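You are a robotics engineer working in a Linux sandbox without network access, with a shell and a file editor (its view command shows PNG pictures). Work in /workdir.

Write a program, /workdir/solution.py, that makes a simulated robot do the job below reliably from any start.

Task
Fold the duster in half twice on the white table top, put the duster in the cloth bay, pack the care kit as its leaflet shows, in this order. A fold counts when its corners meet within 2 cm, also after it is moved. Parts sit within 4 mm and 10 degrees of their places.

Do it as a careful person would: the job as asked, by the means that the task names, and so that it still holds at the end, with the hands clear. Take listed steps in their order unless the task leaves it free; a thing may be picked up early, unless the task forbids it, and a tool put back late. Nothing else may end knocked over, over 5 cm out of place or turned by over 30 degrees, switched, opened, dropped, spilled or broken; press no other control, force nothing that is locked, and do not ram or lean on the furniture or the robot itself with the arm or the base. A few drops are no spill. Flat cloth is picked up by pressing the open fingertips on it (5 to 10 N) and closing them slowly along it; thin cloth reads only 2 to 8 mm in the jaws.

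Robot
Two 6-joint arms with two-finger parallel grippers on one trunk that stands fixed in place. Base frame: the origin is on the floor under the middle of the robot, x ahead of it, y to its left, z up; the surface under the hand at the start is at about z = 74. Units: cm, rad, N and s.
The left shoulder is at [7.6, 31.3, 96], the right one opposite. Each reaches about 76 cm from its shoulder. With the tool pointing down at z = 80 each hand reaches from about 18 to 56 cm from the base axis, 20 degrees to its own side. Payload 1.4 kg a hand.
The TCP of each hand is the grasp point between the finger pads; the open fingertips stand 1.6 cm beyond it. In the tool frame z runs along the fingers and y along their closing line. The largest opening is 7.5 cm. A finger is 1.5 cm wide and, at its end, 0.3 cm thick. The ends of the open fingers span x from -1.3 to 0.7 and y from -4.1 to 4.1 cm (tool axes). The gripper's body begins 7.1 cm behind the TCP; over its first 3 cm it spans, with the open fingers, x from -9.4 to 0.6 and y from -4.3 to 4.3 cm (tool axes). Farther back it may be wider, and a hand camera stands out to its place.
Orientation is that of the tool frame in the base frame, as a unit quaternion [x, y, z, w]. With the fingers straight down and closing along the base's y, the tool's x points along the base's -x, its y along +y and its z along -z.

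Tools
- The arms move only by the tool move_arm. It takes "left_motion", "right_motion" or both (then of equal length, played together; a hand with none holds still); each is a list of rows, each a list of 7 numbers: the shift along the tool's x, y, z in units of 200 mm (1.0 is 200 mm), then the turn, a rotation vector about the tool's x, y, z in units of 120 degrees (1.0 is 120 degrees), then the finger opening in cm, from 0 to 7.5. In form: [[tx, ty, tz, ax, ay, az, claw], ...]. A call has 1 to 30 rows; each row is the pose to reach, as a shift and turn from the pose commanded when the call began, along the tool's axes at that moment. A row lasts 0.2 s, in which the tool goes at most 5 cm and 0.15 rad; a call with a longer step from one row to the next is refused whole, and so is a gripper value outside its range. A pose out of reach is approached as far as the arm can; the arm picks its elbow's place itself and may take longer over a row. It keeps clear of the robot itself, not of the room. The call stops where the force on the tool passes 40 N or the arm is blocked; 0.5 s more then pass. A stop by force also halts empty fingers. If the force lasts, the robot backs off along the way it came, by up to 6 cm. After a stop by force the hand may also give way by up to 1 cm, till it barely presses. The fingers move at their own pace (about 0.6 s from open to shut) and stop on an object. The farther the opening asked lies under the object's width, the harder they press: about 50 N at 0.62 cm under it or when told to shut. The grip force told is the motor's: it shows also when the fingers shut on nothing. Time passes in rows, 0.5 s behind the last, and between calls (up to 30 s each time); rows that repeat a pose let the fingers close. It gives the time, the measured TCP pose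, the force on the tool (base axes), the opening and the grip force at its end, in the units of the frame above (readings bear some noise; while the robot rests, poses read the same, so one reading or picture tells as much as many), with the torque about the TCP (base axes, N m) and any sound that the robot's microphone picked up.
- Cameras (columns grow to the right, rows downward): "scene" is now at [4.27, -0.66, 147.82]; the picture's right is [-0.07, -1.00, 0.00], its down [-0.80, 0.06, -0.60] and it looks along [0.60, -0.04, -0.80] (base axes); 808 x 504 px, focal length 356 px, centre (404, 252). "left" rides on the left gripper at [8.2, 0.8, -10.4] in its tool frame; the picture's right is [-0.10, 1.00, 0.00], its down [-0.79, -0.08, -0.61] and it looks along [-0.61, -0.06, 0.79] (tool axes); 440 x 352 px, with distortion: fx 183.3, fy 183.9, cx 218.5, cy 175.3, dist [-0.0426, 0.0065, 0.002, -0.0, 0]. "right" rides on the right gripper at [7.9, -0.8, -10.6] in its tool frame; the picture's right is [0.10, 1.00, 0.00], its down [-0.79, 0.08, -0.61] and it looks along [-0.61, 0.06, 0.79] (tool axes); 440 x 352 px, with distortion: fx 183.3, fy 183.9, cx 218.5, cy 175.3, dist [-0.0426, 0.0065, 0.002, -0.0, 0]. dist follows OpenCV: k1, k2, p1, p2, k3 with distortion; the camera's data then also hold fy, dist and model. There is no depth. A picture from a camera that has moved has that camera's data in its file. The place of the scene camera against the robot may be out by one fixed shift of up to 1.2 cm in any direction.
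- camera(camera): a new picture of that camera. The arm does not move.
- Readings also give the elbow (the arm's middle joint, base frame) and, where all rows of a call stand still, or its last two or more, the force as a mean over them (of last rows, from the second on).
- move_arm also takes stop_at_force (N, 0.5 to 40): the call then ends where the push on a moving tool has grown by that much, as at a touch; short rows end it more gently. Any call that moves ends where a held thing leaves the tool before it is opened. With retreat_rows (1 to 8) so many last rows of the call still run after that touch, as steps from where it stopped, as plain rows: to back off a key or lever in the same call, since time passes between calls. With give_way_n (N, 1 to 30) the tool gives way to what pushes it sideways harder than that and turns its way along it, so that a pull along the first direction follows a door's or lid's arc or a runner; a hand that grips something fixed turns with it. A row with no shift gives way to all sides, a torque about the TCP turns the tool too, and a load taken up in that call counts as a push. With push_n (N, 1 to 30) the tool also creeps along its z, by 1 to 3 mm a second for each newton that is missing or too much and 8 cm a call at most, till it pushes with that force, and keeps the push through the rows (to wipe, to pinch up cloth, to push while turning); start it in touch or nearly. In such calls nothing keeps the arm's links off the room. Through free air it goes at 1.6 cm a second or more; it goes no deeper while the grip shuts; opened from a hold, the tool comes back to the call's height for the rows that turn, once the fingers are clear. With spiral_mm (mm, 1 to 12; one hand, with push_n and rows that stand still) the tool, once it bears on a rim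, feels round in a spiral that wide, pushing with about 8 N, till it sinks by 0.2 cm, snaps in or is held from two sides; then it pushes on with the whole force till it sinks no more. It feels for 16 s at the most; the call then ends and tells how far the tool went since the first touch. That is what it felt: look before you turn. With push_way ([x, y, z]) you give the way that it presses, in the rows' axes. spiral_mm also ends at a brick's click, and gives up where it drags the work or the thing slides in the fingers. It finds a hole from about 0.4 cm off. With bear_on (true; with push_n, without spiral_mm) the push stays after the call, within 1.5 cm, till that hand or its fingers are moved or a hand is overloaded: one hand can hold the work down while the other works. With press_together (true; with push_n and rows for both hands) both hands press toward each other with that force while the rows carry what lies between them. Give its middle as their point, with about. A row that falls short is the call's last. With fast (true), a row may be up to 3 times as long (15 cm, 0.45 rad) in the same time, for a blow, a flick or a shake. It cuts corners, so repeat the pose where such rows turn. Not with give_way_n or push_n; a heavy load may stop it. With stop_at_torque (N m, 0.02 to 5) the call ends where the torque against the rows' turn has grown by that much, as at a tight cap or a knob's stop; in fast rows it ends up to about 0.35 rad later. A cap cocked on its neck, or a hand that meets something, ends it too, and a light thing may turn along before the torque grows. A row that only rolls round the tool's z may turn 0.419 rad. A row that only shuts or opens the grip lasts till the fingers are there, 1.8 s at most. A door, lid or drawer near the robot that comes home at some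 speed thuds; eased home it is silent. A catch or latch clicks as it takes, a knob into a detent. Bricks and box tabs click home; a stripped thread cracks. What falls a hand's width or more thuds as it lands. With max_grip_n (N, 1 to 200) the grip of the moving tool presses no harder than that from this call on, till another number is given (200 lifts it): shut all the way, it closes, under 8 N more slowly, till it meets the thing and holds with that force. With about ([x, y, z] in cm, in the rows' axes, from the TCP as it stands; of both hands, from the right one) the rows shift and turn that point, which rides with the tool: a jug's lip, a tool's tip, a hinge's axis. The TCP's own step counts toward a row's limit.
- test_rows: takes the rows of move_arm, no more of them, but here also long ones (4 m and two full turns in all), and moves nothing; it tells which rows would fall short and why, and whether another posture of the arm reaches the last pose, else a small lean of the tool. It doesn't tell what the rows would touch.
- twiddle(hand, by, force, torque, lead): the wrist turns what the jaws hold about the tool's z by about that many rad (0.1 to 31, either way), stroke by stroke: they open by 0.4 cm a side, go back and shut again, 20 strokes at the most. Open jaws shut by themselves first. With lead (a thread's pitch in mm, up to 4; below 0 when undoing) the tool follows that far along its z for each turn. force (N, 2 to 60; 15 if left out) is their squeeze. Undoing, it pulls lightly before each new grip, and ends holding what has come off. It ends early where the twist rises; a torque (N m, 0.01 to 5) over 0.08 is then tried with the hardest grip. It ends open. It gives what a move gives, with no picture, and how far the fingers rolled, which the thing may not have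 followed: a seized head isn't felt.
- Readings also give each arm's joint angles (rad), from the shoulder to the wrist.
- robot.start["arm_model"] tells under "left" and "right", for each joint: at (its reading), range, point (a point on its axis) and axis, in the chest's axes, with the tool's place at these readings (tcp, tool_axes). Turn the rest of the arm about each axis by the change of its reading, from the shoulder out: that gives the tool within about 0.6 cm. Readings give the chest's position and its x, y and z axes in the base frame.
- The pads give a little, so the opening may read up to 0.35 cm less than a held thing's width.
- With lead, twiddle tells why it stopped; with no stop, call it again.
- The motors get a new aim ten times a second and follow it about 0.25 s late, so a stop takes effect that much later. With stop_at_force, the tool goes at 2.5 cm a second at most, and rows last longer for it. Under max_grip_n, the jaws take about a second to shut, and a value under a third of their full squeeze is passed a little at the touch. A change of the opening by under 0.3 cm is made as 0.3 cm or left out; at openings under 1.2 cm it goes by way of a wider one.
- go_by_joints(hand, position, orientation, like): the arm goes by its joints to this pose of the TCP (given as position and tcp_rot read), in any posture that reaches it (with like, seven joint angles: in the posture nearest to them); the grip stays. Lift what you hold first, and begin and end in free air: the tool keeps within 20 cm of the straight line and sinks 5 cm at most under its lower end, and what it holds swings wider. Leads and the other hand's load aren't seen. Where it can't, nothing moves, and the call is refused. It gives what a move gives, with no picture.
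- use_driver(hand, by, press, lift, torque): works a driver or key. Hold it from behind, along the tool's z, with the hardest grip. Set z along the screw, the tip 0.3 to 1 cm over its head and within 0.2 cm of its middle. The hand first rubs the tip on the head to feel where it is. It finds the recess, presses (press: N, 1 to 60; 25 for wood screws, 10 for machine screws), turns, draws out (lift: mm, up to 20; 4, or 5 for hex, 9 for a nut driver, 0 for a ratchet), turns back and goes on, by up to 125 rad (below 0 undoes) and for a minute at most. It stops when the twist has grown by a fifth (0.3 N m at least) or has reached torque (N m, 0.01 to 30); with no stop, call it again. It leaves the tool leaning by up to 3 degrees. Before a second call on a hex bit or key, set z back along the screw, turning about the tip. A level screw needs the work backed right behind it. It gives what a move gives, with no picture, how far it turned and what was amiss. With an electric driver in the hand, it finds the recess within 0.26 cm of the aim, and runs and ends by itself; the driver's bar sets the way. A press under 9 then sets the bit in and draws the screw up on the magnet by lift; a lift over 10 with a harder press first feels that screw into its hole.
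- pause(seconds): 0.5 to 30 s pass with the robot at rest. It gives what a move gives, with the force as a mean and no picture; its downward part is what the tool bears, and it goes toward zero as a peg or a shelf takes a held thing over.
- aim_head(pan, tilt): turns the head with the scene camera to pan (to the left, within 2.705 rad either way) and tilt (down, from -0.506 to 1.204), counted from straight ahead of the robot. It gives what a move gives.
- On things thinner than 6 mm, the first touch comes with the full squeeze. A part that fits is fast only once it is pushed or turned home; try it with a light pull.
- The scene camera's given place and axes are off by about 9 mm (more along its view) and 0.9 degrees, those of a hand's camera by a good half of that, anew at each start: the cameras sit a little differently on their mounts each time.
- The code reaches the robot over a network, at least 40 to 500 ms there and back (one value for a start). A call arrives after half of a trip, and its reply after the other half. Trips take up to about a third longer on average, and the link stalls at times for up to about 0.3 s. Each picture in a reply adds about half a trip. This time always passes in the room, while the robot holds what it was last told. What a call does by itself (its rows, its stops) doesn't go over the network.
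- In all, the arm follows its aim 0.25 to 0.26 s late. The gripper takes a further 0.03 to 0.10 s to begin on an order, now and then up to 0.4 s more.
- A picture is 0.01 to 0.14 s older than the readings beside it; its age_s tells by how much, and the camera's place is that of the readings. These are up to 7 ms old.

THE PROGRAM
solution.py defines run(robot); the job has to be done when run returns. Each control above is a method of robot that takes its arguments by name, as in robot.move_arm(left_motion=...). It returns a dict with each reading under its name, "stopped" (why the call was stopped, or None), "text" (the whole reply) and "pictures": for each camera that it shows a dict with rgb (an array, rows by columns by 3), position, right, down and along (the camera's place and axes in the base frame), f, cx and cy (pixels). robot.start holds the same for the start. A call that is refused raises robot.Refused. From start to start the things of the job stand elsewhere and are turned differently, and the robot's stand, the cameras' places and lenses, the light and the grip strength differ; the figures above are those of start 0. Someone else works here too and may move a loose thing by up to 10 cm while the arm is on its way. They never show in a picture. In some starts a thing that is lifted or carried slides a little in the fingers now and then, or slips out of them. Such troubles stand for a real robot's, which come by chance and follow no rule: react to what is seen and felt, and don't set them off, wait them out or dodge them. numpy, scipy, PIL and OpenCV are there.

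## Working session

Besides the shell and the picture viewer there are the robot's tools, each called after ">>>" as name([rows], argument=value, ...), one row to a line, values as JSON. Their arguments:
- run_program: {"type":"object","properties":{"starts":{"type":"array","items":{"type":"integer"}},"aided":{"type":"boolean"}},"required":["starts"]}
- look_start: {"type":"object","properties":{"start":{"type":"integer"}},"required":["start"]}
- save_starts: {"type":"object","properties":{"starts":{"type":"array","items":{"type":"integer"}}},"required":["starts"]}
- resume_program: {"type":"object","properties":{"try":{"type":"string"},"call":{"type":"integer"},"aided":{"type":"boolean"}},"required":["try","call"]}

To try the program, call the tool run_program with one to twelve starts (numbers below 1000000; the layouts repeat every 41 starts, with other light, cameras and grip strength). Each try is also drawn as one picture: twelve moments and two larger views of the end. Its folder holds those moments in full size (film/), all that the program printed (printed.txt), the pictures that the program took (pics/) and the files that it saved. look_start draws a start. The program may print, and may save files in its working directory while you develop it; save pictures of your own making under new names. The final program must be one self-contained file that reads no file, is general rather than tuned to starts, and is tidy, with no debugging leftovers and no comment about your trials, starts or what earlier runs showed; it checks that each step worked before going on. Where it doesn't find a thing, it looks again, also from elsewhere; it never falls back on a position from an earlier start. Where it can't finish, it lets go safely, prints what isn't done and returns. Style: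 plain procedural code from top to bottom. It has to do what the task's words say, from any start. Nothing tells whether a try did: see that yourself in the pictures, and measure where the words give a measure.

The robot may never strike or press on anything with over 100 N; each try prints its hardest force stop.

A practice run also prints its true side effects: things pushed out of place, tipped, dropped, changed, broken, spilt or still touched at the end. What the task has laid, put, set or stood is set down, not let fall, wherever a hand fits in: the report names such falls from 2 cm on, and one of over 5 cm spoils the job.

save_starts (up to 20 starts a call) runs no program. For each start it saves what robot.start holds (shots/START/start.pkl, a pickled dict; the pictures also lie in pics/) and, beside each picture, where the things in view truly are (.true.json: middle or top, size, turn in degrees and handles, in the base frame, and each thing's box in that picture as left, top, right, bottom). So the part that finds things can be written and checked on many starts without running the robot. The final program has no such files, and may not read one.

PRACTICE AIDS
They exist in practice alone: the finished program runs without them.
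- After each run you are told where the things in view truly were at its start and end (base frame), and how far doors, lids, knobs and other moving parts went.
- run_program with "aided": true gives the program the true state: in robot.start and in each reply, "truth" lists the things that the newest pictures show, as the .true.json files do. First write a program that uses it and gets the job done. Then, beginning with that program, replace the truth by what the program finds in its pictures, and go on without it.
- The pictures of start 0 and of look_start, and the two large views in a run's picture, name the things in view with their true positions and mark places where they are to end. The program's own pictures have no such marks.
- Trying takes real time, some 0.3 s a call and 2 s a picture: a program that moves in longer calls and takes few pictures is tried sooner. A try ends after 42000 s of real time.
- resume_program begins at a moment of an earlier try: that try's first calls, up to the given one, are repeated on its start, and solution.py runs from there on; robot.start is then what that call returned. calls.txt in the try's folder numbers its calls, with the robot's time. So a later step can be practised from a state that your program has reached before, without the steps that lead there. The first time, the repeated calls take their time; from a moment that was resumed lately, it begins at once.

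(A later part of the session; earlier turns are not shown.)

```bash
cd /workdir; cat dev/e_cloth.py
```

```text
# ---------------------------------------------------------------- seeing the duster

CLOTH = 28.5
CLOTH_Z = TABLE_Z + 0.15
SPACING = 0.25


def cloth_mask(view):
    """Which pixels show the orange duster."""
    view = leaving_out(view, [placed(PARTS[name]["edges"][0], pose) for name, pose in S["parts"].items()])
    red, yellow, _ = np.moveaxis(cv2.GaussianBlur(view["tones"], (0, 0), 0.6), -1, 0)
    core = cv2.morphologyEx(np.uint8((red > 0.27) & (red < 0.72) & (yellow > 0.52)), cv2.MORPH_OPEN, np.ones((2, 2)))
    return cv2.dilate(core, np.ones((5, 5))) * (red + yellow > 0.55) * view["free"]


def cloth_outline(view, middle, reach, z=CLOTH_Z):
    """The duster's outline on the level z within reach of middle, anticlockwise in even steps; or None."""
    steps = np.arange(-reach, reach, 0.125)
    places = np.stack(np.broadcast_arrays(middle[0] + steps, middle[1] + steps[:, None], z), -1)
    on_table = (np.abs(places[..., :2] - S["table"]) < TABLE_HALF + 2).all(-1)
    covered = sample(np.float32(cloth_mask(view)), project(view, places), 0) * on_table
    contours = cv2.findContours(np.uint8(cv2.GaussianBlur(covered, (0, 0), 1.0) > 0.45), cv2.RETR_EXTERNAL,
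                                cv2.CHAIN_APPROX_NONE)[0]
    largest = max(contours, key=cv2.contourArea, default=None)
    if largest is None or cv2.contourArea(largest) < 12 * 64:
        return None
    points = places[largest[:, 0, 1], largest[:, 0, 0], :2]
    points = points if cv2.contourArea(largest, oriented=True) > 0 else points[::-1]
    points = sum(np.roll(points, shift, 0) for shift in (-1, 0, 1)) / 3
    way = np.append(0, np.cumsum(np.linalg.norm(np.diff(points, axis=0), axis=1)))
    return np.stack([np.interp(np.arange(0, way[-1], SPACING), way, column) for column in points.T], 1)


def area_of(outline):
    return cv2.contourArea(np.float32(outline))


def see_cloth(tag=""):
    """The duster's outline from the head; if it does not show there, from the hands that are free."""
    view = look("scene")
    outline = cloth_outline(view, S["zone"] + [14, 0], 45)
    top(tag, view, outline)  # DEV
    for hand in SIDE:
        if outline is None and not any(map(has_cloth, SIDE)):
            views = overviews(at(S["zone"] + [8, 20 * SIDE[hand]], TABLE_Z), hand)
            outlines = [cloth_outline(view, S["zone"] + [14, 0], 45) for view in views]
            outline = max((one for one in outlines if one is not None), key=area_of, default=None)
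    if outline is None:
        raise Failed("the duster is not to be found")
    return outline


def corner_at(outline, index):
    """The corner at this point of the outline: its tip, the way into the cloth, and a flaw below 1 if it is square."""
    lines, rough = [], 0.0
    for way in (1, -1):
        leg = outline[(index + way * np.arange(3, 19)) % len(outline)]
        _, sizes, axes = np.linalg.svd(leg - leg.mean(0), full_matrices=False)
        lines.append((leg.mean(0), axes[0] * np.sign(axes[0] @ (leg[-1] - leg[0]))))
        rough = max(rough, sizes[1] / 4)
    (a, along_a), (b, along_b) = lines
    angle = wrap(angle_of(along_b) - angle_of(along_a))
    tip, inward = outline[index], heading(angle_of(along_a) + angle % (2 * math.pi) / 2)
    if not 0.6 < angle < 2.5:
        return {"tip": tip, "inward": inward, "flaw": 9.0}
    crossing = a + along_a * np.linalg.solve(np.column_stack([along_a, -along_b]), b - a)[0]
    flaw = norm([(angle - math.pi / 2) / 0.5, rough / 0.25, max(0.0, norm(crossing - tip) - 0.2) / 0.9])
    return {"tip": (tip + crossing) / 2 if flaw < 1 else tip, "inward": inward, "flaw": flaw}


def corners_of(outline):
    """The corners at all points where the outline sticks out."""
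    ahead, behind = np.roll(outline, -8, 0) - outline, outline - np.roll(outline, 8, 0)
    bend = np.arctan2(behind[:, 0] * ahead[:, 1] - behind[:, 1] * ahead[:, 0], (ahead * behind).sum(1))
    sharpest = np.max([np.roll(bend, shift) for shift in range(-7, 8)], 0)
    return [dict(corner_at(outline, i), index=i) for i in np.nonzero((bend == sharpest) & (bend > 0.6))[0]]


def whole_edges(outline):
    """The pairs of square corners with a whole edge of the duster between them, as (flaw, left one, right one)."""
    square, edges = [corner for corner in corners_of(outline) if corner["flaw"] < 1.5], []
    for left in square:
        for right in square:
            between = outline[np.arange(left["index"], left["index"] + (right["index"] - left["index"]) % len(outline))
                              % len(outline)]
            length, across = norm(right["tip"] - left["tip"]), left_of(unit(right["tip"] - left["tip"]))
            if CLOTH - 6 < length < CLOTH + 1.5 and len(between) * SPACING < CLOTH + 5:
                crooked = np.abs((between - left["tip"]) @ across).max()
                if crooked < 4:
                    edges.append((left["flaw"] + right["flaw"] + crooked / 2 + abs(length - CLOTH) / 3, left, right))
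    return sorted(edges, key=lambda edge: edge[0])


def shift_seen(outline, seen, spot):
    """How far the part of an outline round spot has to be shifted to lie on the outline seen from close by."""
    near = outline[np.linalg.norm(outline - spot, axis=1) < 5.5]
    shifts = grid((-2.4, -2.4), (2.4, 2.4), 0.12)
    misfit = np.minimum(cKDTree(seen).query(near + shifts[:, None])[0], 0.7) ** 2
    return shifts[np.argmin(misfit.sum(1) / max(len(near), 1) + 0.008 * (shifts ** 2).sum(1))]


def rectangle_of(outline):
    """The rectangle round an outline: its middle, the side's direction nearest to the left, the sizes along and across."""
    middle, sizes, angle = cv2.minAreaRect(np.float32(outline))
    along = heading(wrap(math.radians(angle) - math.pi / 2, math.pi / 2) + math.pi / 2)
    swapped = int(abs(along @ heading(math.radians(angle))) < 0.5)
    return np.array(middle), along, sizes[swapped], sizes[1 - swapped]


# ---------------------------------------------------------------- holding the duster

# A scoop has one fingertip on the table this far outside an edge and the other on the cloth this far inside.
OUTSIDE, DEPTH = 1.2, 4.0


class LostHold(Exception):
    """The duster is not in the fingers as it should be."""


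def other_than(hand):
    return "left" if hand == "right" else "right"


def has_cloth(hand):
    return S["grip"][hand] == 0 and gap(hand) > 0.07


def tip_of(hand):
    return placed(TIP, S["pose"][hand])


def holding(hand, spot, height, yaw, pitch=0.3, towards=None):
    """The pose with the fingertips at this height over spot, leaning outwards as far as the reach needs."""
    tip = at(spot, TABLE_Z + height)
    axis = at(left_of(heading(bearing(hand, spot)) if towards is None else towards), 0)
    for lean in np.arange(0, 1.2, 0.04):
        R = rot(-lean * axis) @ tool(yaw, pitch)
        if margin(hand, tip - R @ TIP, R) > 0.1:
            break
    return tip - R @ TIP, R


def pinching(hand, spot, yaws, pitch=0.0):
    """The first pose with both fingertips on spot, closing across one of yaws and clear of everything; or None."""
    things = obstacles(("duster",))
    for yaw in yaws:
        for lean in sorted(np.arange(-0.5, 0.75, 0.1), key=lambda lean: abs(lean - pitch - 0.01)):
            R = tool(yaw, lean)
            pose = (at(spot, TABLE_Z) - R @ TIP, R)
            if min(margin(hand, *raised(pose, up)) for up in (0, 5)) > 0.08 and \
                    clearance(placed(hand_points(5.5), raised(pose, 0.3)), things) > 0.6 and has_room(hand, pose):
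                return pose
    return None


def corner_pinch(hand, corner, inset=2.9, either_way=False):
    """The pose for pinching the duster just inside this corner, closing across its diagonal; or None."""
    turns = (0, 0.3, -0.3, 0.6, -0.6) + (math.pi,) * either_way
    return pinching(hand, corner["tip"] + inset * corner["inward"], [angle_of(corner["inward"]) + turn for turn in turns])


def press_down(hand, openings, force, sag):
    """Presses the fingertips on what lies under them while the fingers move. The pressed arm gives outwards by sag."""
    p, R = S["aim"][hand]
    back = at(-sag * heading(bearing(hand, p)), 0)
    rows = [{hand: (p + back * np.clip((k - 1) / 4, 0, 1) - UP * 0.04 * (k + 1), R, float(opening))}
            for k, opening in enumerate(openings)]
    return play(rows, push_n=force, push_way=[float(v) for v in R.T @ -UP])


def pinch(hand, pose, opening, force=6):
    """Pinches up the cloth under this pose and lifts it a little. Gives the spot where the fingers came down."""
    S["grip"][hand] = opening
    play(rows_through([{hand: (*raised(pose, up), opening)} for up in (3.0, 1.5, 0.5)], 3.0))
    spot = tip_of(hand)[:2]
    for waits, sag in ((4, 0.018 * norm(spot - BASE[hand][:2])), (1, 0.0), (1, 0.0)):
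        opening = min(opening, gap(hand))
        if press_down(hand, [opening] * waits + list(np.arange(opening - 0.4, 0.5, -0.4)) + [0] * 2, force, sag):
            break
    S["grip"][hand] = 0
    st(hand, "pinch")  # DEV
    got = tip_of(hand)  # DEV
    straight(hand, *raised(S["aim"][hand], 4.0), step=2.0, rest=1)
    resync(hand)
    print("   asked", placed(TIP, pose)[:2], "down", spot - placed(TIP, pose)[:2], "got", got - placed(TIP, pose), "now", tip_of(hand) - placed(TIP, pose), "gap", gap(hand))  # DEV
    return spot


def take_cloth(hand, outline, pose, opening):
    """Pinches the duster as planned on this outline; the hand's camera aims it. Gives the spot on that outline."""
    if pose is None:
        raise LostHold
    planned, S["grip"][hand] = placed(TIP, pose)[:2], opening
    if not go_over(hand, raised(pose, 5.0)):
        raise LostHold
    for wider in (0.0, 0.5, 1.0):
        view = look(hand)
        seen = cloth_outline(view, planned, 9)
        if seen is None or cv2.pointPolygonTest(np.float32(seen), tuple(planned), True) < -3:
            break
        shift = shift_seen(outline, seen, planned)
        keep(view, hand + "_aim", [at(q + shift, CLOTH_Z) for q in outline[::6] if norm(q - planned) < 5.5])  # DEV
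        print("take", hand, planned, "shift", shift, near_corner(planned + shift), "opening", opening + wider)  # DEV
        spot = pinch(hand, (pose[0] + at(shift, 0), pose[1]), min(opening + wider, OPEN))
        if has_cloth(hand):
            keep(look(hand), hand + "_held")  # DEV
            return spot - shift
        S["grip"][hand] = min(opening + wider + 0.5, OPEN)
        straight(hand, *raised(pose, 5.0))
    raise LostHold


def carry_cloth(ways, step=3.0):
    """Takes the hands that hold the duster along their ways."""
    whole = travel(ways, step)
    if not whole and all(map(has_cloth, ways)):
        travel({hand: way[-1:] for hand, way in ways.items()}, step)
    if not all(map(has_cloth, ways)):
        raise LostHold


def abreast(stations, span, yaw, pitch=0.3):
    """The ways of both hands side by side through stations (x from the zone's near end, height)."""
    return {hand: [holding(hand, S["zone"] + [x, side * span / 2], height, -side * yaw, pitch, heading(0))
                   for x, height in stations] for hand, side in SIDE.items()}


def let_go(*hands):
    """Opens the fingers close over the table and lifts them off the cloth."""
    play([{hand: (*raised(S["aim"][hand], 0.05 * k), opening) for hand in hands}
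          for k, opening in enumerate([0.6, 1.2, 1.8, 2.4, 3.0, 3.0], 1)])
    travel({hand: [raised(S["aim"][hand], 7.0)] for hand in hands}, step=2.5)


def stroke_off(hands, outwards):
    """Lets go of a scooped edge, stroking it down flat on the way out."""
    steps = [(0.1, 0.0, 0.7), (0.6, 0.1, 1.3), (1.3, 0.2, 1.9), (2.2, 0.2, 2.2), (3.2, 0.2, 2.2), (4.0, 0.6, 2.2),
             (4.4, 2.0, 2.2), (4.4, 4.5, 2.2), (4.4, 7.0, 2.2)]
    play([{hand: (S["aim"][hand][0] + at(outwards * out, up), S["aim"][hand][1], opening) for hand in hands}
          for out, up, opening in steps])


def lay_aside():
    """After a mishap: lays down in the zone what a hand still holds, and takes the hands away."""
    resync(*SIDE)
    for hand in SIDE:
        if not has_cloth(hand):
            S["grip"][hand] = 3.0
            if S["aim"][hand][0][2] < 97 or abs(S["aim"][hand][0][1]) < 40:
                straight(hand, S["aim"][hand][0] + [0, 6 * SIDE[hand], 6])
            park(hand)
    holders = [hand for hand in SIDE if has_cloth(hand)]
    if len(holders) == 2:
        travel(abreast([(4, 24), (24, 1.5)], max(18.0, norm(tip_of("left") - tip_of("right"))), 1.1))
    elif holders and tip_of(holders[0])[2] > TABLE_Z + 4:
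        travel({holders[0]: trailing_way(holders[0])})
    if holders:
        let_go(*holders)
    park("left", "right")


# ---------------------------------------------------------------- spreading the duster

def trailing_way(hand):
    """A way that lifts the duster off the table and draws it across the zone, so that its farthest corner trails."""
    side, here = SIDE[hand], tip_of(hand)[:2]
    first, last = S["zone"] + [3, -17 * side], S["zone"] + [25, 20 * side]
    way = [(here, 8), (0.6 * here + 0.4 * (S["zone"] + [12, 0]), 28), (first + [5, 6 * side], 40), (first, 40),
           (0.9 * first + 0.1 * last, 35), (0.1 * first + 0.9 * last, 4), (last, 2)]
    return [holding(hand, spot, height, -0.7 * side) for spot, height in way]


def laying(length, end):
    """Stations (way gone, height) that lay out cloth hanging by this length, down to the height end."""
    return [(0, length + 2), (1.5, length - 1.5), (5, length - 2.5), (length + 4 - end, end + 0.5), (length + 6 - end, end)]


def lift_between(length, span, yaw, pitch=0.3):
    """Lifts the duster by both hands till it hangs free over the zone's near end."""
    here = (tip_of("left") + tip_of("right"))[0] / 2 - S["zone"][0]
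    carry_cloth(abreast([(0.7 * here, 14), (0, length + 3), (-3, length + 3)], span, yaw, pitch))


def lay_out(length, yaw):
    """Lifts the duster by both hands, draws it taut between them and lays it down going away from the robot."""
    span = np.clip(norm(tip_of("left") - tip_of("right")) - 2, 17, 20 if yaw < 1 else 28)
    lift_between(length, span, yaw)
    while span - norm(tip_of("left") - tip_of("right")) < 1.2 and span < 42:
        span += 2.5
        carry_cloth(abreast([(-3, length + 3)], span, yaw))
    span = norm(tip_of("left") - tip_of("right"))
    print("taut at", round(span, 1), gap("left"), gap("right"))  # DEV
    carry_cloth(abreast([(x - 3, height) for x, height in laying(length, 2.0)], span, yaw))


def take_an_end(outline):
    """Takes the duster by the end that sticks out most and is in reach. Tells which hand has it."""
    middle = outline.mean(0)
    for end in sorted(corners_of(outline), key=lambda corner: min(corner["flaw"], 2) - norm(corner["tip"] - middle)):
        if end["flaw"] > 1:
            end = dict(end, inward=unit(end["inward"] + unit(middle - end["tip"])))
        for hand in sorted(SIDE, key=lambda hand: norm(end["tip"] - BASE[hand][:2]) + 15 * SIDE[hand] * end["inward"][1]):
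            pose = corner_pinch(hand, end, either_way=True)
            if pose is not None:
                take_cloth(hand, outline, pose, 5.4 if end["flaw"] < 1 else 6.2)
                return hand, end["flaw"] < 1
    raise Failed("the duster lies out of reach")


def untangle(outline):
    """Gets from any heap to a spread duster. Drawn along by one end, it trails a corner; by that corner, the
    opposite one. Held there a little to one side as well, it trails a neighbour of the first corner."""
    hand, _ = take_an_end(outline)
    by_corner = False
    for _ in range(4):
        carry_cloth({hand: trailing_way(hand)}, 3.5)
        outline, held = see_cloth("kite"), tip_of(hand)[:2]
        corner = max(corners_of(outline), key=lambda corner: norm(corner["tip"] - held) - min(corner["flaw"], 2))
        print("kite", hand, by_corner, "length %.1f flaw %.2f gap %.2f" % (norm(corner["tip"] - held), corner["flaw"], gap(hand)), near_corner(held), near_corner(corner["tip"]))  # DEV
        if norm(corner["tip"] - held) > (32.5 if by_corner else 35.5):
            break
        let_go(hand)
        park(hand)
        hand, by_corner = other_than(hand), corner["flaw"] < 1.2
        if not by_corner:
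            corner = dict(corner, inward=unit(corner["inward"] + unit(held - corner["tip"])))
        take_cloth(hand, outline, corner_pinch(hand, corner), 5.4)
    else:
        raise LostHold

    other, axis, flanks = other_than(hand), unit(corner["tip"] - held), []
    for way in (1, -1):
        leg = outline[(corner["index"] + way * np.arange(34, 51)) % len(outline)]
        inward = left_of(unit(leg[-1] - leg[0])) * way
        spot = leg.mean(0) + inward * (DEPTH - OUTSIDE) / 2
        yaws = sorted(angle_of(inward) + np.array([0.5, -0.5]) * math.pi, key=lambda yaw: heading(yaw) @ axis)
        flanks.append((abs((spot - held) @ left_of(axis)), spot, yaws))
    poses = (pinching(other, spot, yaws) for _, spot, yaws in sorted(flanks, key=lambda flank: -flank[0]))
    take_cloth(other, outline, next(filter(None, poses), None), DEPTH + OUTSIDE)
    lay_out(23, 1.1)
    ends = tip_of("left")[:2], tip_of("right")[:2]
    let_go(other)

    outline, held = see_cloth("triangle"), tip_of(hand)[:2]
    corner = max(corners_of(outline),
                 key=lambda corner: (corner["tip"] - held) @ left_of(unit(ends[0] - ends[1])) - 3 * min(corner["flaw"], 2))
    print("apex length %.1f flaw %.2f" % (norm(corner["tip"] - held), corner["flaw"]), near_corner(corner["tip"]))  # DEV
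    if norm(corner["tip"] - held) < 20:
        raise LostHold
    take_cloth(other, outline, corner_pinch(other, corner), 5.4)
    lay_out(26, 0.8)
    let_go("left", "right")


# ---------------------------------------------------------------- folding

# For the first fold the hands face each other over the held edge, this far in from its corners.
FROM_CORNER, FACING, FACING_PITCH = 2.6, math.pi / 2, 0.2
# The way back over the laid half as (distance still to go, height); the hands look again before the last part.
FOLD_OVER, FOLD_DOWN = [(13, 9.5), (9, 8.5), (5.5, 5.8)], [(2.5, 3.2), (0.8, 1.7), (0, 1.1)]


def near_edge(outline, slant):
    """The left and right corner of a whole edge that faces the robot within this slant, or None."""
    return next(((left, right) for _, left, right in whole_edges(outline)
                 if unit(left["tip"] - right["tip"])[1] > math.cos(slant)), None)


def take_edge(outline, left, right, deeper=0.0):
    """Scoops up an edge near both corners. Gives how far from its corner each hand holds it; None if out of reach."""
    plans = {}
    for hand, corner in zip(SIDE, (left, right)):
        leg = outline[(corner["index"] + int(SIDE[hand]) * np.array([4, 22])) % len(outline)]
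        along = unit(unit(leg[1] - leg[0]) + unit(right["tip"] - left["tip"]) * SIDE[hand])
        spot = corner["tip"] + along * FROM_CORNER + left_of(along) * SIDE[hand] * ((DEPTH - OUTSIDE) / 2 + deeper)
        plans[hand] = (pinching(hand, spot, [angle_of(along)], FACING_PITCH), corner["tip"], along)
    if any(pose is None for pose, _, _ in plans.values()):
        return None
    return {hand: (take_cloth(hand, outline, pose, DEPTH + OUTSIDE) - tip) @ along for hand, (pose, tip, along) in plans.items()}


def lay_by_edge(insets, end):
    span = CLOTH - sum(insets.values())
    lift_between(CLOTH - DEPTH + 1, span, FACING, FACING_PITCH)
    carry_cloth(abreast([(x - 3, height) for x, height in laying(CLOTH - DEPTH + 1, end)], span, FACING, FACING_PITCH))


def fold_once(insets):
    """Lays the duster out by the edge that both hands hold and folds it back. Tells whether it lay flat for that."""
    lay_by_edge(insets, 6.0)
    outline = see_cloth("laid")
    edge = near_edge(outline, 0.35)
    print("laid", edge and [(c["tip"], round(c["flaw"], 2), round(norm(at(c["tip"], TABLE_Z) - tip_of(h)), 1)) for h, c in zip(SIDE, edge)])  # DEV
    if edge is None:
        return False
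    corners = {hand: corner["tip"] for hand, corner in zip(SIDE, edge)}
    for stations in (FOLD_OVER, FOLD_DOWN):
        along = unit(corners["left"] - corners["right"])
        ahead = -left_of(along)
        carry_cloth({hand: [holding(hand, corners[hand] - along * side * insets[hand] + ahead * (HELD + rest), height,
                                    angle_of(-along * side), FACING_PITCH, ahead) for rest, height in stations]
                     for hand, side in SIDE.items()}, 2.0)
        for hand in SIDE:
            view = look(hand)
            seen = cloth_outline(view, corners[hand], 9)
            shift = np.zeros(2) if seen is None else shift_seen(outline, seen, corners[hand] - ahead * 2.5)
            print("over", hand, corners[hand], shift, near_corner(corners[hand] + shift), "tip", tip_of(hand), tr())  # DEV
            keep(view, hand + "_over", [at(corners[hand] + shift, CLOTH_Z)])  # DEV
            corners[hand] = corners[hand] + shift * (stations is FOLD_OVER)
    stroke_off(SIDE, -ahead)
    for hand in SIDE: keep(look(hand), hand + "_free")  # DEV
    print("FOLD1", tr(), dists(), pairs(ahead))  # DEV
    return True


HELD = 3.4


def take_side(hand, outline, pitch=0.0, depth=DEPTH):
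    """Scoops up all layers at the middle of the folded duster's end on this hand's side. Gives how far from its near edge."""
    middle, along, length, _ = rectangle_of(outline)
    out, ahead = along * SIDE[hand], -left_of(along)
    from_end = length / 2 - (outline - middle) @ out
    spot = outline[(from_end < 3) & (np.abs((outline - middle) @ ahead) < 3)].mean(0) - out * (depth - OUTSIDE) / 2
    held = take_cloth(hand, outline, pinching(hand, spot, [angle_of(ahead)], pitch), depth + OUTSIDE)
    return held @ ahead - np.percentile(outline[from_end < 5] @ ahead, 10)


def fold_again(outline):
    """Lifts the once folded duster by its left end, lays it out to the right and folds it back."""
    inset = take_side("left", outline)
    print("inset", inset)  # DEV
    length, here, start = CLOTH - DEPTH + 1, tip_of("left")[:2], S["zone"] + [10, 17]
    way = [(here - [0, 3], 10), ((here + start) / 2 - [0, 2], length), (start, length + 4)]
    carry_cloth({"left": [holding("left", spot, height, 0, 0) for spot, height in way]})
    watch("left", "hang")  # DEV
    corner, ahead = start - [inset, 5], heading(0)
    way = [(start - [0, y], height) for y, height in laying(length, 6.0)]
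    way += [(corner + [inset, -HELD - rest], height) for rest, height in FOLD_OVER[:2]]
    carry_cloth({"left": [holding("left", spot, height, 0, 0) for spot, height in way]}, 2.5)
    for stations in (FOLD_OVER[2:], FOLD_DOWN):
        view = look("left")
        seen = cloth_outline(view, corner + [inset, 0], 14)
        if seen is None:
            raise LostHold
        ends = [max(corners_of(seen), key=lambda one: one["tip"] @ unit([side, 1.5])) for side in (-1, 1)]
        corner, ahead = ends[0]["tip"], unit(ends[1]["tip"] - ends[0]["tip"])
        print("end", [(one["tip"], round(one["flaw"], 2)) for one in ends], near_corner(corner), tr())  # DEV
        keep(view, "left_end", [at(one["tip"], CLOTH_Z) for one in ends])  # DEV
        carry_cloth({"left": [holding("left", corner + ahead * inset - left_of(ahead) * (HELD + rest), height,
                                      angle_of(ahead), 0) for rest, height in stations]}, 2.0)
    watch("left", "down")  # DEV
    stroke_off(["left"], left_of(ahead))
    watch("left", "free")  # DEV
    print("FOLD2", tr(), dists(), pairs(ahead))  # DEV


# The way over the bay's left wall as (distance left of the bay's middle, height).
OVER_THE_WALL = [(16, 14.5), (11, 13), (7, 9), (3, 5.2), (0, 3.0), (-3.4, 2.0)]


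def put_in_bay(outline):
    """Lifts the folded duster by its second crease and draws it over the wall into the bay."""
    middle, ahead = placed(np.array([BAY_X - 0.7, 0, 0]), S["caddy"])[:2], S["caddy"][1][:2, 0]
    along, yaw = left_of(ahead), angle_of(ahead)
    pitch = next(pitch for pitch in np.arange(0, 0.7, 0.1) if pitch > 0.45 or min(
        margin("right", at(middle + along * y, TABLE_Z + height) - tool(yaw, pitch) @ TIP, tool(yaw, pitch))
        for y, height in OVER_THE_WALL) > 0.1)
    take_side("right", outline, pitch, 4.5)
    here, pitch = tip_of("right")[:2], math.asin(-S["aim"]["right"][1][2, 0])
    way = [(here + [0, 1], 9), (here, 14.5), (middle + along * OVER_THE_WALL[0][0], 14.5)]
    carry_cloth({"right": [holding("right", spot, height, yaw, pitch, ahead) for spot, height in way]}, 2.0)
    watch("right", "over bay")  # DEV
    carry_cloth({"right": [holding("right", middle + along * y, height, yaw, pitch, ahead) for y, height in OVER_THE_WALL]}, 1.2)
    watch("right", "down")  # DEV
    stroke_off(["right"], -along)
    watch("right", "free")  # DEV
    print("BAY", tr(), dists(), pairs(ahead))  # DEV


# ---------------------------------------------------------------- the cloth's place

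def choose_zone():
    """The middle of the near end of the patch of table on which the duster is spread."""
    x, y = S["table"]
    S["zone"] = np.array([max(25.0, x - 31), max(y + 1.5, -7.0)])


def in_zone(spots, extra=0.0):
    x, y = (spots - S["zone"]).T
    return (x < 40 + extra) & (y < 25 + extra)


def note_duster(outline):
    (x, y), sizes, angle = cv2.minAreaRect(np.float32(outline))
    S["duster"] = ((np.array([x, y, TABLE_Z]), rot([0, 0, math.radians(angle)])), np.append(sizes, 4.4) / 2, False)


def clear_zone():
    """Stands the parts that are in the duster's way farther to the left."""
    for _ in range(16):
        check_parts()
        extra = {name: 5.0 if name == "bottle" else PARTS[name]["size"][0] / 2 - 1 for name in S["parts"]}
        names = [name for name, pose in S["parts"].items() if in_zone(pose[0][:2], extra[name])]
        names.sort(key=lambda name: (name != "bottle", norm(S["parts"][name][0][:2] - BASE["left"][:2])))
        if not any(shift_part("left", name, S["zone"] + [8, 40], lambda spots: ~in_zone(spots, extra[name] + 1.5))
                   for name in names):
            print("zone left with", names)  # DEV
            break
        park("left")
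```

```bash
cd /workdir; cat dev/h0.py dev/h1.py dev/dbg2.py dev/dbg3.py dev/mk.sh dev/last.sh
```

```text
def press_rows(frames, force):
    down = np.mean([R.T @ -UP for _, R, _ in frames[0].values()], 0)
    return play(frames, push_n=force, push_way=[float(v) for v in unit(down)])


def turn_duster(outline):
    middle, along, length, width = rectangle_of(outline)
    goal = S["zone"] + [length / 2, 0]
    frames = []
    for share in np.linspace(0, 1, 20):
        angle = angle_of(along) + share * (-0.08 - angle_of(along))
        centre = middle + share * (goal - middle)
        frames.append({hand: (*leaning(hand, centre + side * 9 * heading(angle), 0.5,
                                       rot([-0.3 * side * share, 0, 0]) @ tool(angle + (0.47 if side < 0 else -1.38))), 0)
                       for hand, side in SIDE.items()})
    for hand in SIDE:
        S["grip"][hand] = 0
        go_over(hand, raised(frames[0][hand][:2], 4))
    for hand in SIDE: keep(look(hand), hand + '_before')
    play(rows_through([{hand: (p + UP * up, R, 0) for hand, (p, R, _) in frames[0].items()} for up in (1.5, 0.3, 0.3)], 2.0))
    print(press_rows(frames[:1] * 5 + frames + frames[-1:] * 2, 4))
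    for hand in SIDE: st(hand, 'turned'); print(tip_of(hand), placed(TIP, frames[-1][hand][:2])); watch(hand, 'turned')
    travel({hand: [raised(S["aim"][hand], 4), (S["aim"][hand][0] + [0, 10 * side, 12], S["aim"][hand][1])] for hand, side in SIDE.items()}); resync(*SIDE)
    park(*SIDE)


def grip_rows(poses, inward, openings, start, sag=0.0):
    """Rows in which the fingers move while the inner one keeps its place."""
    return [{hand: (p + at(inward * (start - opening) / 2 - sag * heading(bearing(hand, p)) * np.clip((k - 1) / 4, 0, 1), -0.04 * (k + 1)), R, float(opening))
             for hand, (p, R) in poses.items()} for k, opening in enumerate(openings)]


def scoop_end(outline, inset=2.4, depth=3.6, outside=1.4, pitch=0.62, still=1.0):
    middle, along, width, length = rectangle_of(outline)
    ahead = -left_of(along); opening = depth + outside
    poses, spots = {}, {}
    for hand, side in SIDE.items():
        corner = middle + along * side * width / 2 - ahead * length / 2
        spots[hand] = corner - along * side * inset + ahead * (depth - outside) / 2
        R = tool(angle_of(-along * side), pitch)
        poses[hand] = (at(spots[hand], TABLE_Z) - R @ TIP + UP * 0.7 * math.sin(pitch), R)
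        S["grip"][hand] = opening
        print(hand, corner, near_corner(corner), go_over(hand, raised(poses[hand], 4.0)))
    for hand in SIDE:
        view = look(hand); seen = cloth_outline(view, spots[hand], 9, CLOTH_Z + 0.15)
        shift = shift_seen(outline, seen, spots[hand]); print('shift', shift)
        keep(view, hand + "_aim", [at(q + shift, CLOTH_Z) for q in outline[::6] if norm(q - spots[hand]) < 5.5])
        poses[hand] = (poses[hand][0] + at(shift, 0), poses[hand][1])
    play(rows_through([{hand: (*raised(poses[hand], up), opening) for hand in SIDE} for up in (2.5, 1.2, 0.6)], 3.0))
    print('down', [tip_of(h) - placed(TIP, poses[h]) for h in SIDE])
    here = {hand: S["aim"][hand] for hand in SIDE}
    print(press_rows(grip_rows(here, ahead * still, [opening] * 5 + list(np.arange(opening - 0.4, 0.5, -0.4)) + [0] * 2, opening, 0.7), 6))
    for hand in SIDE: st(hand, 'shut'); print(tip_of(hand) - placed(TIP, poses[hand])); watch(hand, 'shut')
    travel({hand: [raised(S["aim"][hand], 4.0)] * 2 for hand in SIDE}, 2.0); resync(*SIDE)
    for hand in SIDE: watch(hand, 'up')
    return ahead


def fold_away(outline, inset=2.4, depth=3.6, pitch=0.62):
    middle, along, width, length = rectangle_of(outline)
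    ahead = -left_of(along)
    corners = {hand: middle + along * side * (width / 2 - 0.3) + ahead * (length / 2 - 0.3) for hand, side in SIDE.items()}
    shifts = {hand: np.zeros(2) for hand in SIDE}
    for stations in ([(22, 5), (18, 9), (12, 11), (8, 8.5)], [(5, 5.8), (2.5, 3.6)], [(0.8, 2.4), (0, 1.8)]):
        carry_cloth({hand: [holding(hand, corners[hand] + shifts[hand] - along * side * inset - ahead * (depth + rest), height,
                                    angle_of(-along * side), pitch, ahead) for rest, height in stations] for hand, side in SIDE.items()}, 2.0)
        for hand in SIDE:
            view = look(hand); seen = cloth_outline(view, corners[hand], 9, CLOTH_Z + 0.1)
            if seen is not None and stations[-1][0]:
                shifts[hand] = shift_seen(outline, seen, corners[hand] + ahead * 2.5)
            print("over", hand, corners[hand], shifts[hand], near_corner(corners[hand] + shifts[hand]), "tip", tip_of(hand), tr())
            keep(view, hand + "_over", [at(corners[hand] + shifts[hand], CLOTH_Z)])
    return ahead


def spread_release(inward, opening=4.5, force=3):
    here = {hand: raised(S["aim"][hand], -0.7) for hand in SIDE}
    print(press_rows(grip_rows(here, inward, [0] * 4 + list(np.arange(0.6, opening, 0.5)) + [opening] * 2, 0), force))
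    for hand in SIDE: st(hand, 'open'); watch(hand, 'open')
    travel({hand: [raised(S["aim"][hand], 6.0)] for hand in SIDE}, 2.0); resync(*SIDE)
    for hand in SIDE: watch(hand, 'free')


def leaning(hand, spot, height, R):
    tip, axis = at(spot, TABLE_Z + height), at(left_of(heading(bearing(hand, spot))), 0)
    for lean in np.arange(0, 1.2, 0.04):
        leant = rot(-lean * axis) @ R
        if margin(hand, tip - leant @ TIP, leant) > 0.1:
            break
    return tip - leant @ TIP, leant


def sweep_release(out, low=1.2, opening=2.4, reach=5.5):
    """Opens with the inner finger still, then sweeps it outwards over the hem."""
    start = {hand: (S["aim"][hand][0] + UP * (TABLE_Z + low - tip_of(hand)[2]), S["aim"][hand][1]) for hand in SIDE}
    steps = [(0, 0, 0), (0, 0, 0), (0.3, 0, 0.7), (0.6, 0, 1.3), (0.9, 0, 1.9), (opening / 2, 0, opening), (opening / 2, 0, opening)]
    steps += [(opening / 2 + x, 0, opening) for x in np.arange(0.6, reach, 0.6)]
    play([{hand: (p + at(out * x, up), R, w) for hand, (p, R) in start.items()} for x, up, w in steps])
    for hand in SIDE: st(hand, 'open'); watch(hand, 'open')
    travel({hand: [raised(S["aim"][hand], 6.0)] for hand in SIDE}, 2.0); resync(*SIDE)
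    for hand in SIDE: watch(hand, 'free')


def to_bay(outline, depth=4.8, outside=1.2, lateral=0.0, t=0.2, still=1.0, force=8, high=9.0):
    hand = "right"
    middle, along, width, length = rectangle_of(outline)
    ahead = -left_of(along); opening = depth + outside
    spot = middle - along * (width / 2 - 0.3 - (depth - outside) / 2) + ahead * lateral
    pose = pinching(hand, spot, [angle_of(ahead)], 0.1)
    pitch = math.asin(pose[1][:2, 2] @ ahead)
    S["grip"][hand] = opening
    go_over(hand, raised(pose, 5.0))
    view = look(hand); seen = cloth_outline(view, spot, 9, CLOTH_Z + 0.4)
    shift = shift_seen(outline, seen, spot); print('shift', shift)
    keep(view, hand + "_aim", [at(q + shift, CLOTH_Z + 0.4) for q in outline[::6] if norm(q - spot) < 5.5])
    R = pose[1] @ rot([-t / opening, 0, 0])
    pose = (placed(TIP, pose) + at(along * (shift @ along), 0) - R @ TIP, R)
    play(rows_through([{hand: (*raised(pose, up), opening)} for up in (3.0, 1.6, 1.0)], 3.0))
    print(press_rows(grip_rows({hand: S["aim"][hand]}, along * still, [opening] * 5 + list(np.arange(opening - 0.4, 0.5, -0.4)) + [0] * 2, opening, 0.7), force))
    st(hand, 'shut'); watch(hand, 'shut')
    here = tip_of(hand)[:2]
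    travel({hand: [raised(S["aim"][hand], 4.0)] * 2}, 2.0); resync(hand); watch(hand, 'up')
    centre, ahead = placed(np.array([BAY_X - 0.7, 0, 0]), S["caddy"])[:2], S["caddy"][1][:2, 0]
    along, yaw = left_of(ahead), angle_of(ahead)
    way = lambda stations: {hand: [holding(hand, centre + along * y + ahead * lateral, h, yaw, pitch, ahead) for y, h in stations]}
    carry_cloth(way([(min((here - centre) @ along - 3, 22), 4), (16, high - 1), (12, high)]), 1.5); watch(hand, 'before')
    carry_cloth(way([(7, high - 1), (3, 5.2)]), 1.2); watch(hand, 'wall')
    carry_cloth(way([(0, 3.2), (-4, 2.0)]), 1.2); watch(hand, 'in')
    p, R = S["aim"][hand]
    play([{hand: (p - at(along * w / 2, 0), R, w)} for w in (0.6, 1.2, 1.8, 2.4, 3.0, 3.6, 3.6)])
    travel({hand: [raised(S["aim"][hand], 7.0)]}, 2.0); watch(hand, 'free')
    print('BAY', pairs(ahead))

def run(robot):
    resume(robot, '026_start21', 'half'); resync(*SIDE); S['grip'] = {h: gap(h) for h in SIDE}
    S['duster'] = None
    turn_duster(see_cloth('half'))
    outline = see_cloth('turned'); print(rectangle_of(outline)); mark('turned')
    scoop_end(outline)
    ahead = fold_away(outline); mark('down')
    sweep_release(ahead, 1.4)
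    park(*SIDE); outline = see_cloth('quarter'); print(rectangle_of(outline), pairs(ahead)); mark('quarter')
    to_bay(outline)
    park(*SIDE); top('bay', c=S['caddy'][0][:2] + [6, 0])


import pickle, builtins
_LOGF=open('log.txt','w')
def print(*a):
    builtins.print('%6.1f'%S.get('last',{}).get('time',0),*a,file=_LOGF); _LOGF.flush()
np.set_printoptions(suppress=True,precision=2,linewidth=200)
d=math.radians
_N=[0]
TN={'pot':'touch up pot','tin':'green beeswax tin','bottle':'worktop oil bottle','cork':'cork block',**{c:c+' filler stick' for c in ("black", "brown", "yellow", "white")}}
def tr():
    t=S.get('truth',{}).get('duster')
    return t and (t['own_corners'],t['lies_open'],t['top_z'])
def keep(cam,tag,pts=(),shapes=(),k=1):
    _N[0]+=1
    im=cv2.resize(cam['rgb'][:,:,::-1],None,fx=k,fy=k,interpolation=cv2.INTER_CUBIC).copy()
    for p in pts:
        u=(project(cam,p)+.5)*k-.5; cv2.drawMarker(im,(int(round(u[0])),int(round(u[1]))),(255,0,0),cv2.MARKER_CROSS,9,1)
    for sh,pose in shapes:
        _,px,_,ok=edges_seen(sh,cam,pose[0][None],pose[1])
        for u in (px[ok]+.5)*k-.5: cv2.circle(im,(int(round(u[0])),int(round(u[1]))),0,(255,255,0),-1)
    cv2.imwrite(f's{_N[0]:03d}_{tag}.png',im if cam['name']=='scene' else im[::-1,::-1])
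def snap(name='scene',tag=''):
    c=picture(name); keep(c,name+tag); print('snap',_N[0],name,tag,tr()); return c
def st(h,tag=''):
    l=S['last']; print(tag,h,'p',S['pose'][h][0],'aim',S['aim'][h][0],'F',l[h+'_ft_force'],'T',l[h+'_wrist_torque'],'gap',l[h+'_finger_gap'],l[h+'_gripper_force'],l['stopped'])
def top(tag='',cam=None,pts=(),k=7,c=None):
    cam=cam or picture('scene'); _N[0]+=1
    c=c if c is not None else S['zone']['middle']
    x1,y1=c[0]+25,c[1]+25
    X,Y=np.meshgrid(x1-np.arange(50*k)/k,y1-np.arange(50*k)/k,indexing='ij')
    im=sample(cam['rgb'],project(cam,np.stack([X,Y,0*X+74.2],-1)))[:,:,::-1].copy()
    t=S['truth'].get('duster')
    if t:
        for i,q in enumerate(t['own_corners']): cv2.putText(im,str(i),(int((y1-q[1])*k)-4,int((x1-q[0])*k)+4),0,0.5,(255,0,0),1)
    for q in pts: cv2.drawMarker(im,(int((y1-q[1])*k),int((x1-q[0])*k)),(0,160,0),cv2.MARKER_CROSS,9,1)
    cv2.imwrite(f's{_N[0]:03d}_{tag}.png',im)
    print('top',_N[0],tag,tr())
    return cam
def dist():
    if not tr(): return
    C=np.array(tr()[0]); print('   dist',[round(norm(C[i]-C[j]),1) for i,j in((0,1),(1,2),(2,3),(3,0),(0,2),(1,3))])
def dump(tag):
    pickle.dump({k:v for k,v in S.items() if k not in('robot','last')},open(f'state_{tag}.pkl','wb'))

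def top(tag='',cam=None,outline=None,k=6,c=None,pts=()):
    cam=cam or picture('scene'); _N[0]+=1
    c=c if c is not None else S['zone']+[14,0]
    x1,y1=c[0]+24,c[1]+25
    X,Y=np.meshgrid(x1-np.arange(48*k)/k,y1-np.arange(50*k)/k,indexing='ij')
    im=sample(cam['rgb'],project(cam,np.stack([X,Y,0*X+74.2],-1)))[:,:,::-1].copy()
    px=lambda q:(int((y1-q[1])*k),int((x1-q[0])*k))
    t=S['truth'].get('duster'); off=gauge()
    if t:
        for i,q in enumerate(t['own_corners']):
            u=px(np.array(q[:2])+off); cv2.putText(im,str(i),(u[0]-4,u[1]+4),0,0.45,(255,0,0),1)
    if outline is not None:
        for q in corners_of(outline):
            if q['flaw']<1.5: cv2.line(im,px(q['tip']-q['inward']*2.5),px(q['tip']-q['inward']*1),(0,160,0) if q['flaw']<1 else (0,0,255),2)
    for q in pts: cv2.drawMarker(im,px(q),(0,160,0),cv2.MARKER_CROSS,9,1)
    cv2.imwrite(f's{_N[0]:03d}_T{tag}.png',im)
    print('top',_N[0],tag,tr(),'area',outline is not None and round(area_of(outline)), dists())
    return cam
def gauge():
    t=S['truth'].get('care kit caddy')
    if t and 'gauge' not in S: S['gauge']=S['caddy'][0][:2]-t['centre'][:2]
    return S.get('gauge',np.zeros(2))
def dists():
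    if not tr(): return
    C=np.array(tr()[0]); return [round(norm(C[i]-C[j]),1) for i,j in((0,1),(1,2),(2,3),(3,0),(0,2),(1,3))]
def near_corner(p):
    if not tr(): return
    E=np.array(tr()[0])[:,:2]+gauge()-p; i=int(np.linalg.norm(E,axis=1).argmin()); return i,E[i].round(1)
def resume(robot,run,tag):
    begin(robot); keepers={k:S[k] for k in('robot','last')}
    S.update(pickle.load(open(f'/workdir/runs/{run}/state_{tag}.pkl','rb'))); S.update(keepers); note(robot.start)
def mark(tag):
    note(S['robot'].pause(seconds=0.5)); dump(tag); print('MARK',tag)
def watch(hand, tag):
    keep(look(hand), hand + '_' + tag.replace(' ', '')); print(tag, tr(), dists(), gap(hand), 'tip', tip_of(hand))
def pairs(ahead):
    if not tr(): return
    C=np.array(tr()[0]); A=np.array([[*ahead,0],[*left_of(ahead),0],[0,0,1]]); m=C.mean(0); m[2]=74
    return 'in frame', ((C-m)@A.T).round(1).tolist()
#!/bin/bash
cd /workdir/dev; cat a_core.py b_cal.py c_see.py d_parts.py e_cloth.py dbg2.py dbg3.py "$@" > ../solution.py; python3 -m pyflakes ../solution.py 2>/dev/null | grep -v redefinition | head; python3 -c "import ast;ast.parse(open('../solution.py').read())"
#!/bin/bash
# last.sh [regex to drop] ranges...: log and montage of the newest run
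cd /workdir; r=$(ls runs | tail -1); echo $r; grep -Ev "$1" runs/$r/log.txt | cut -c1-230; shift; a=""; for x in "$@"; do a="$a $r:$x"; done; python3 dev/mm.py $a; grep pause runs/$r/calls.txt | tail -3
```

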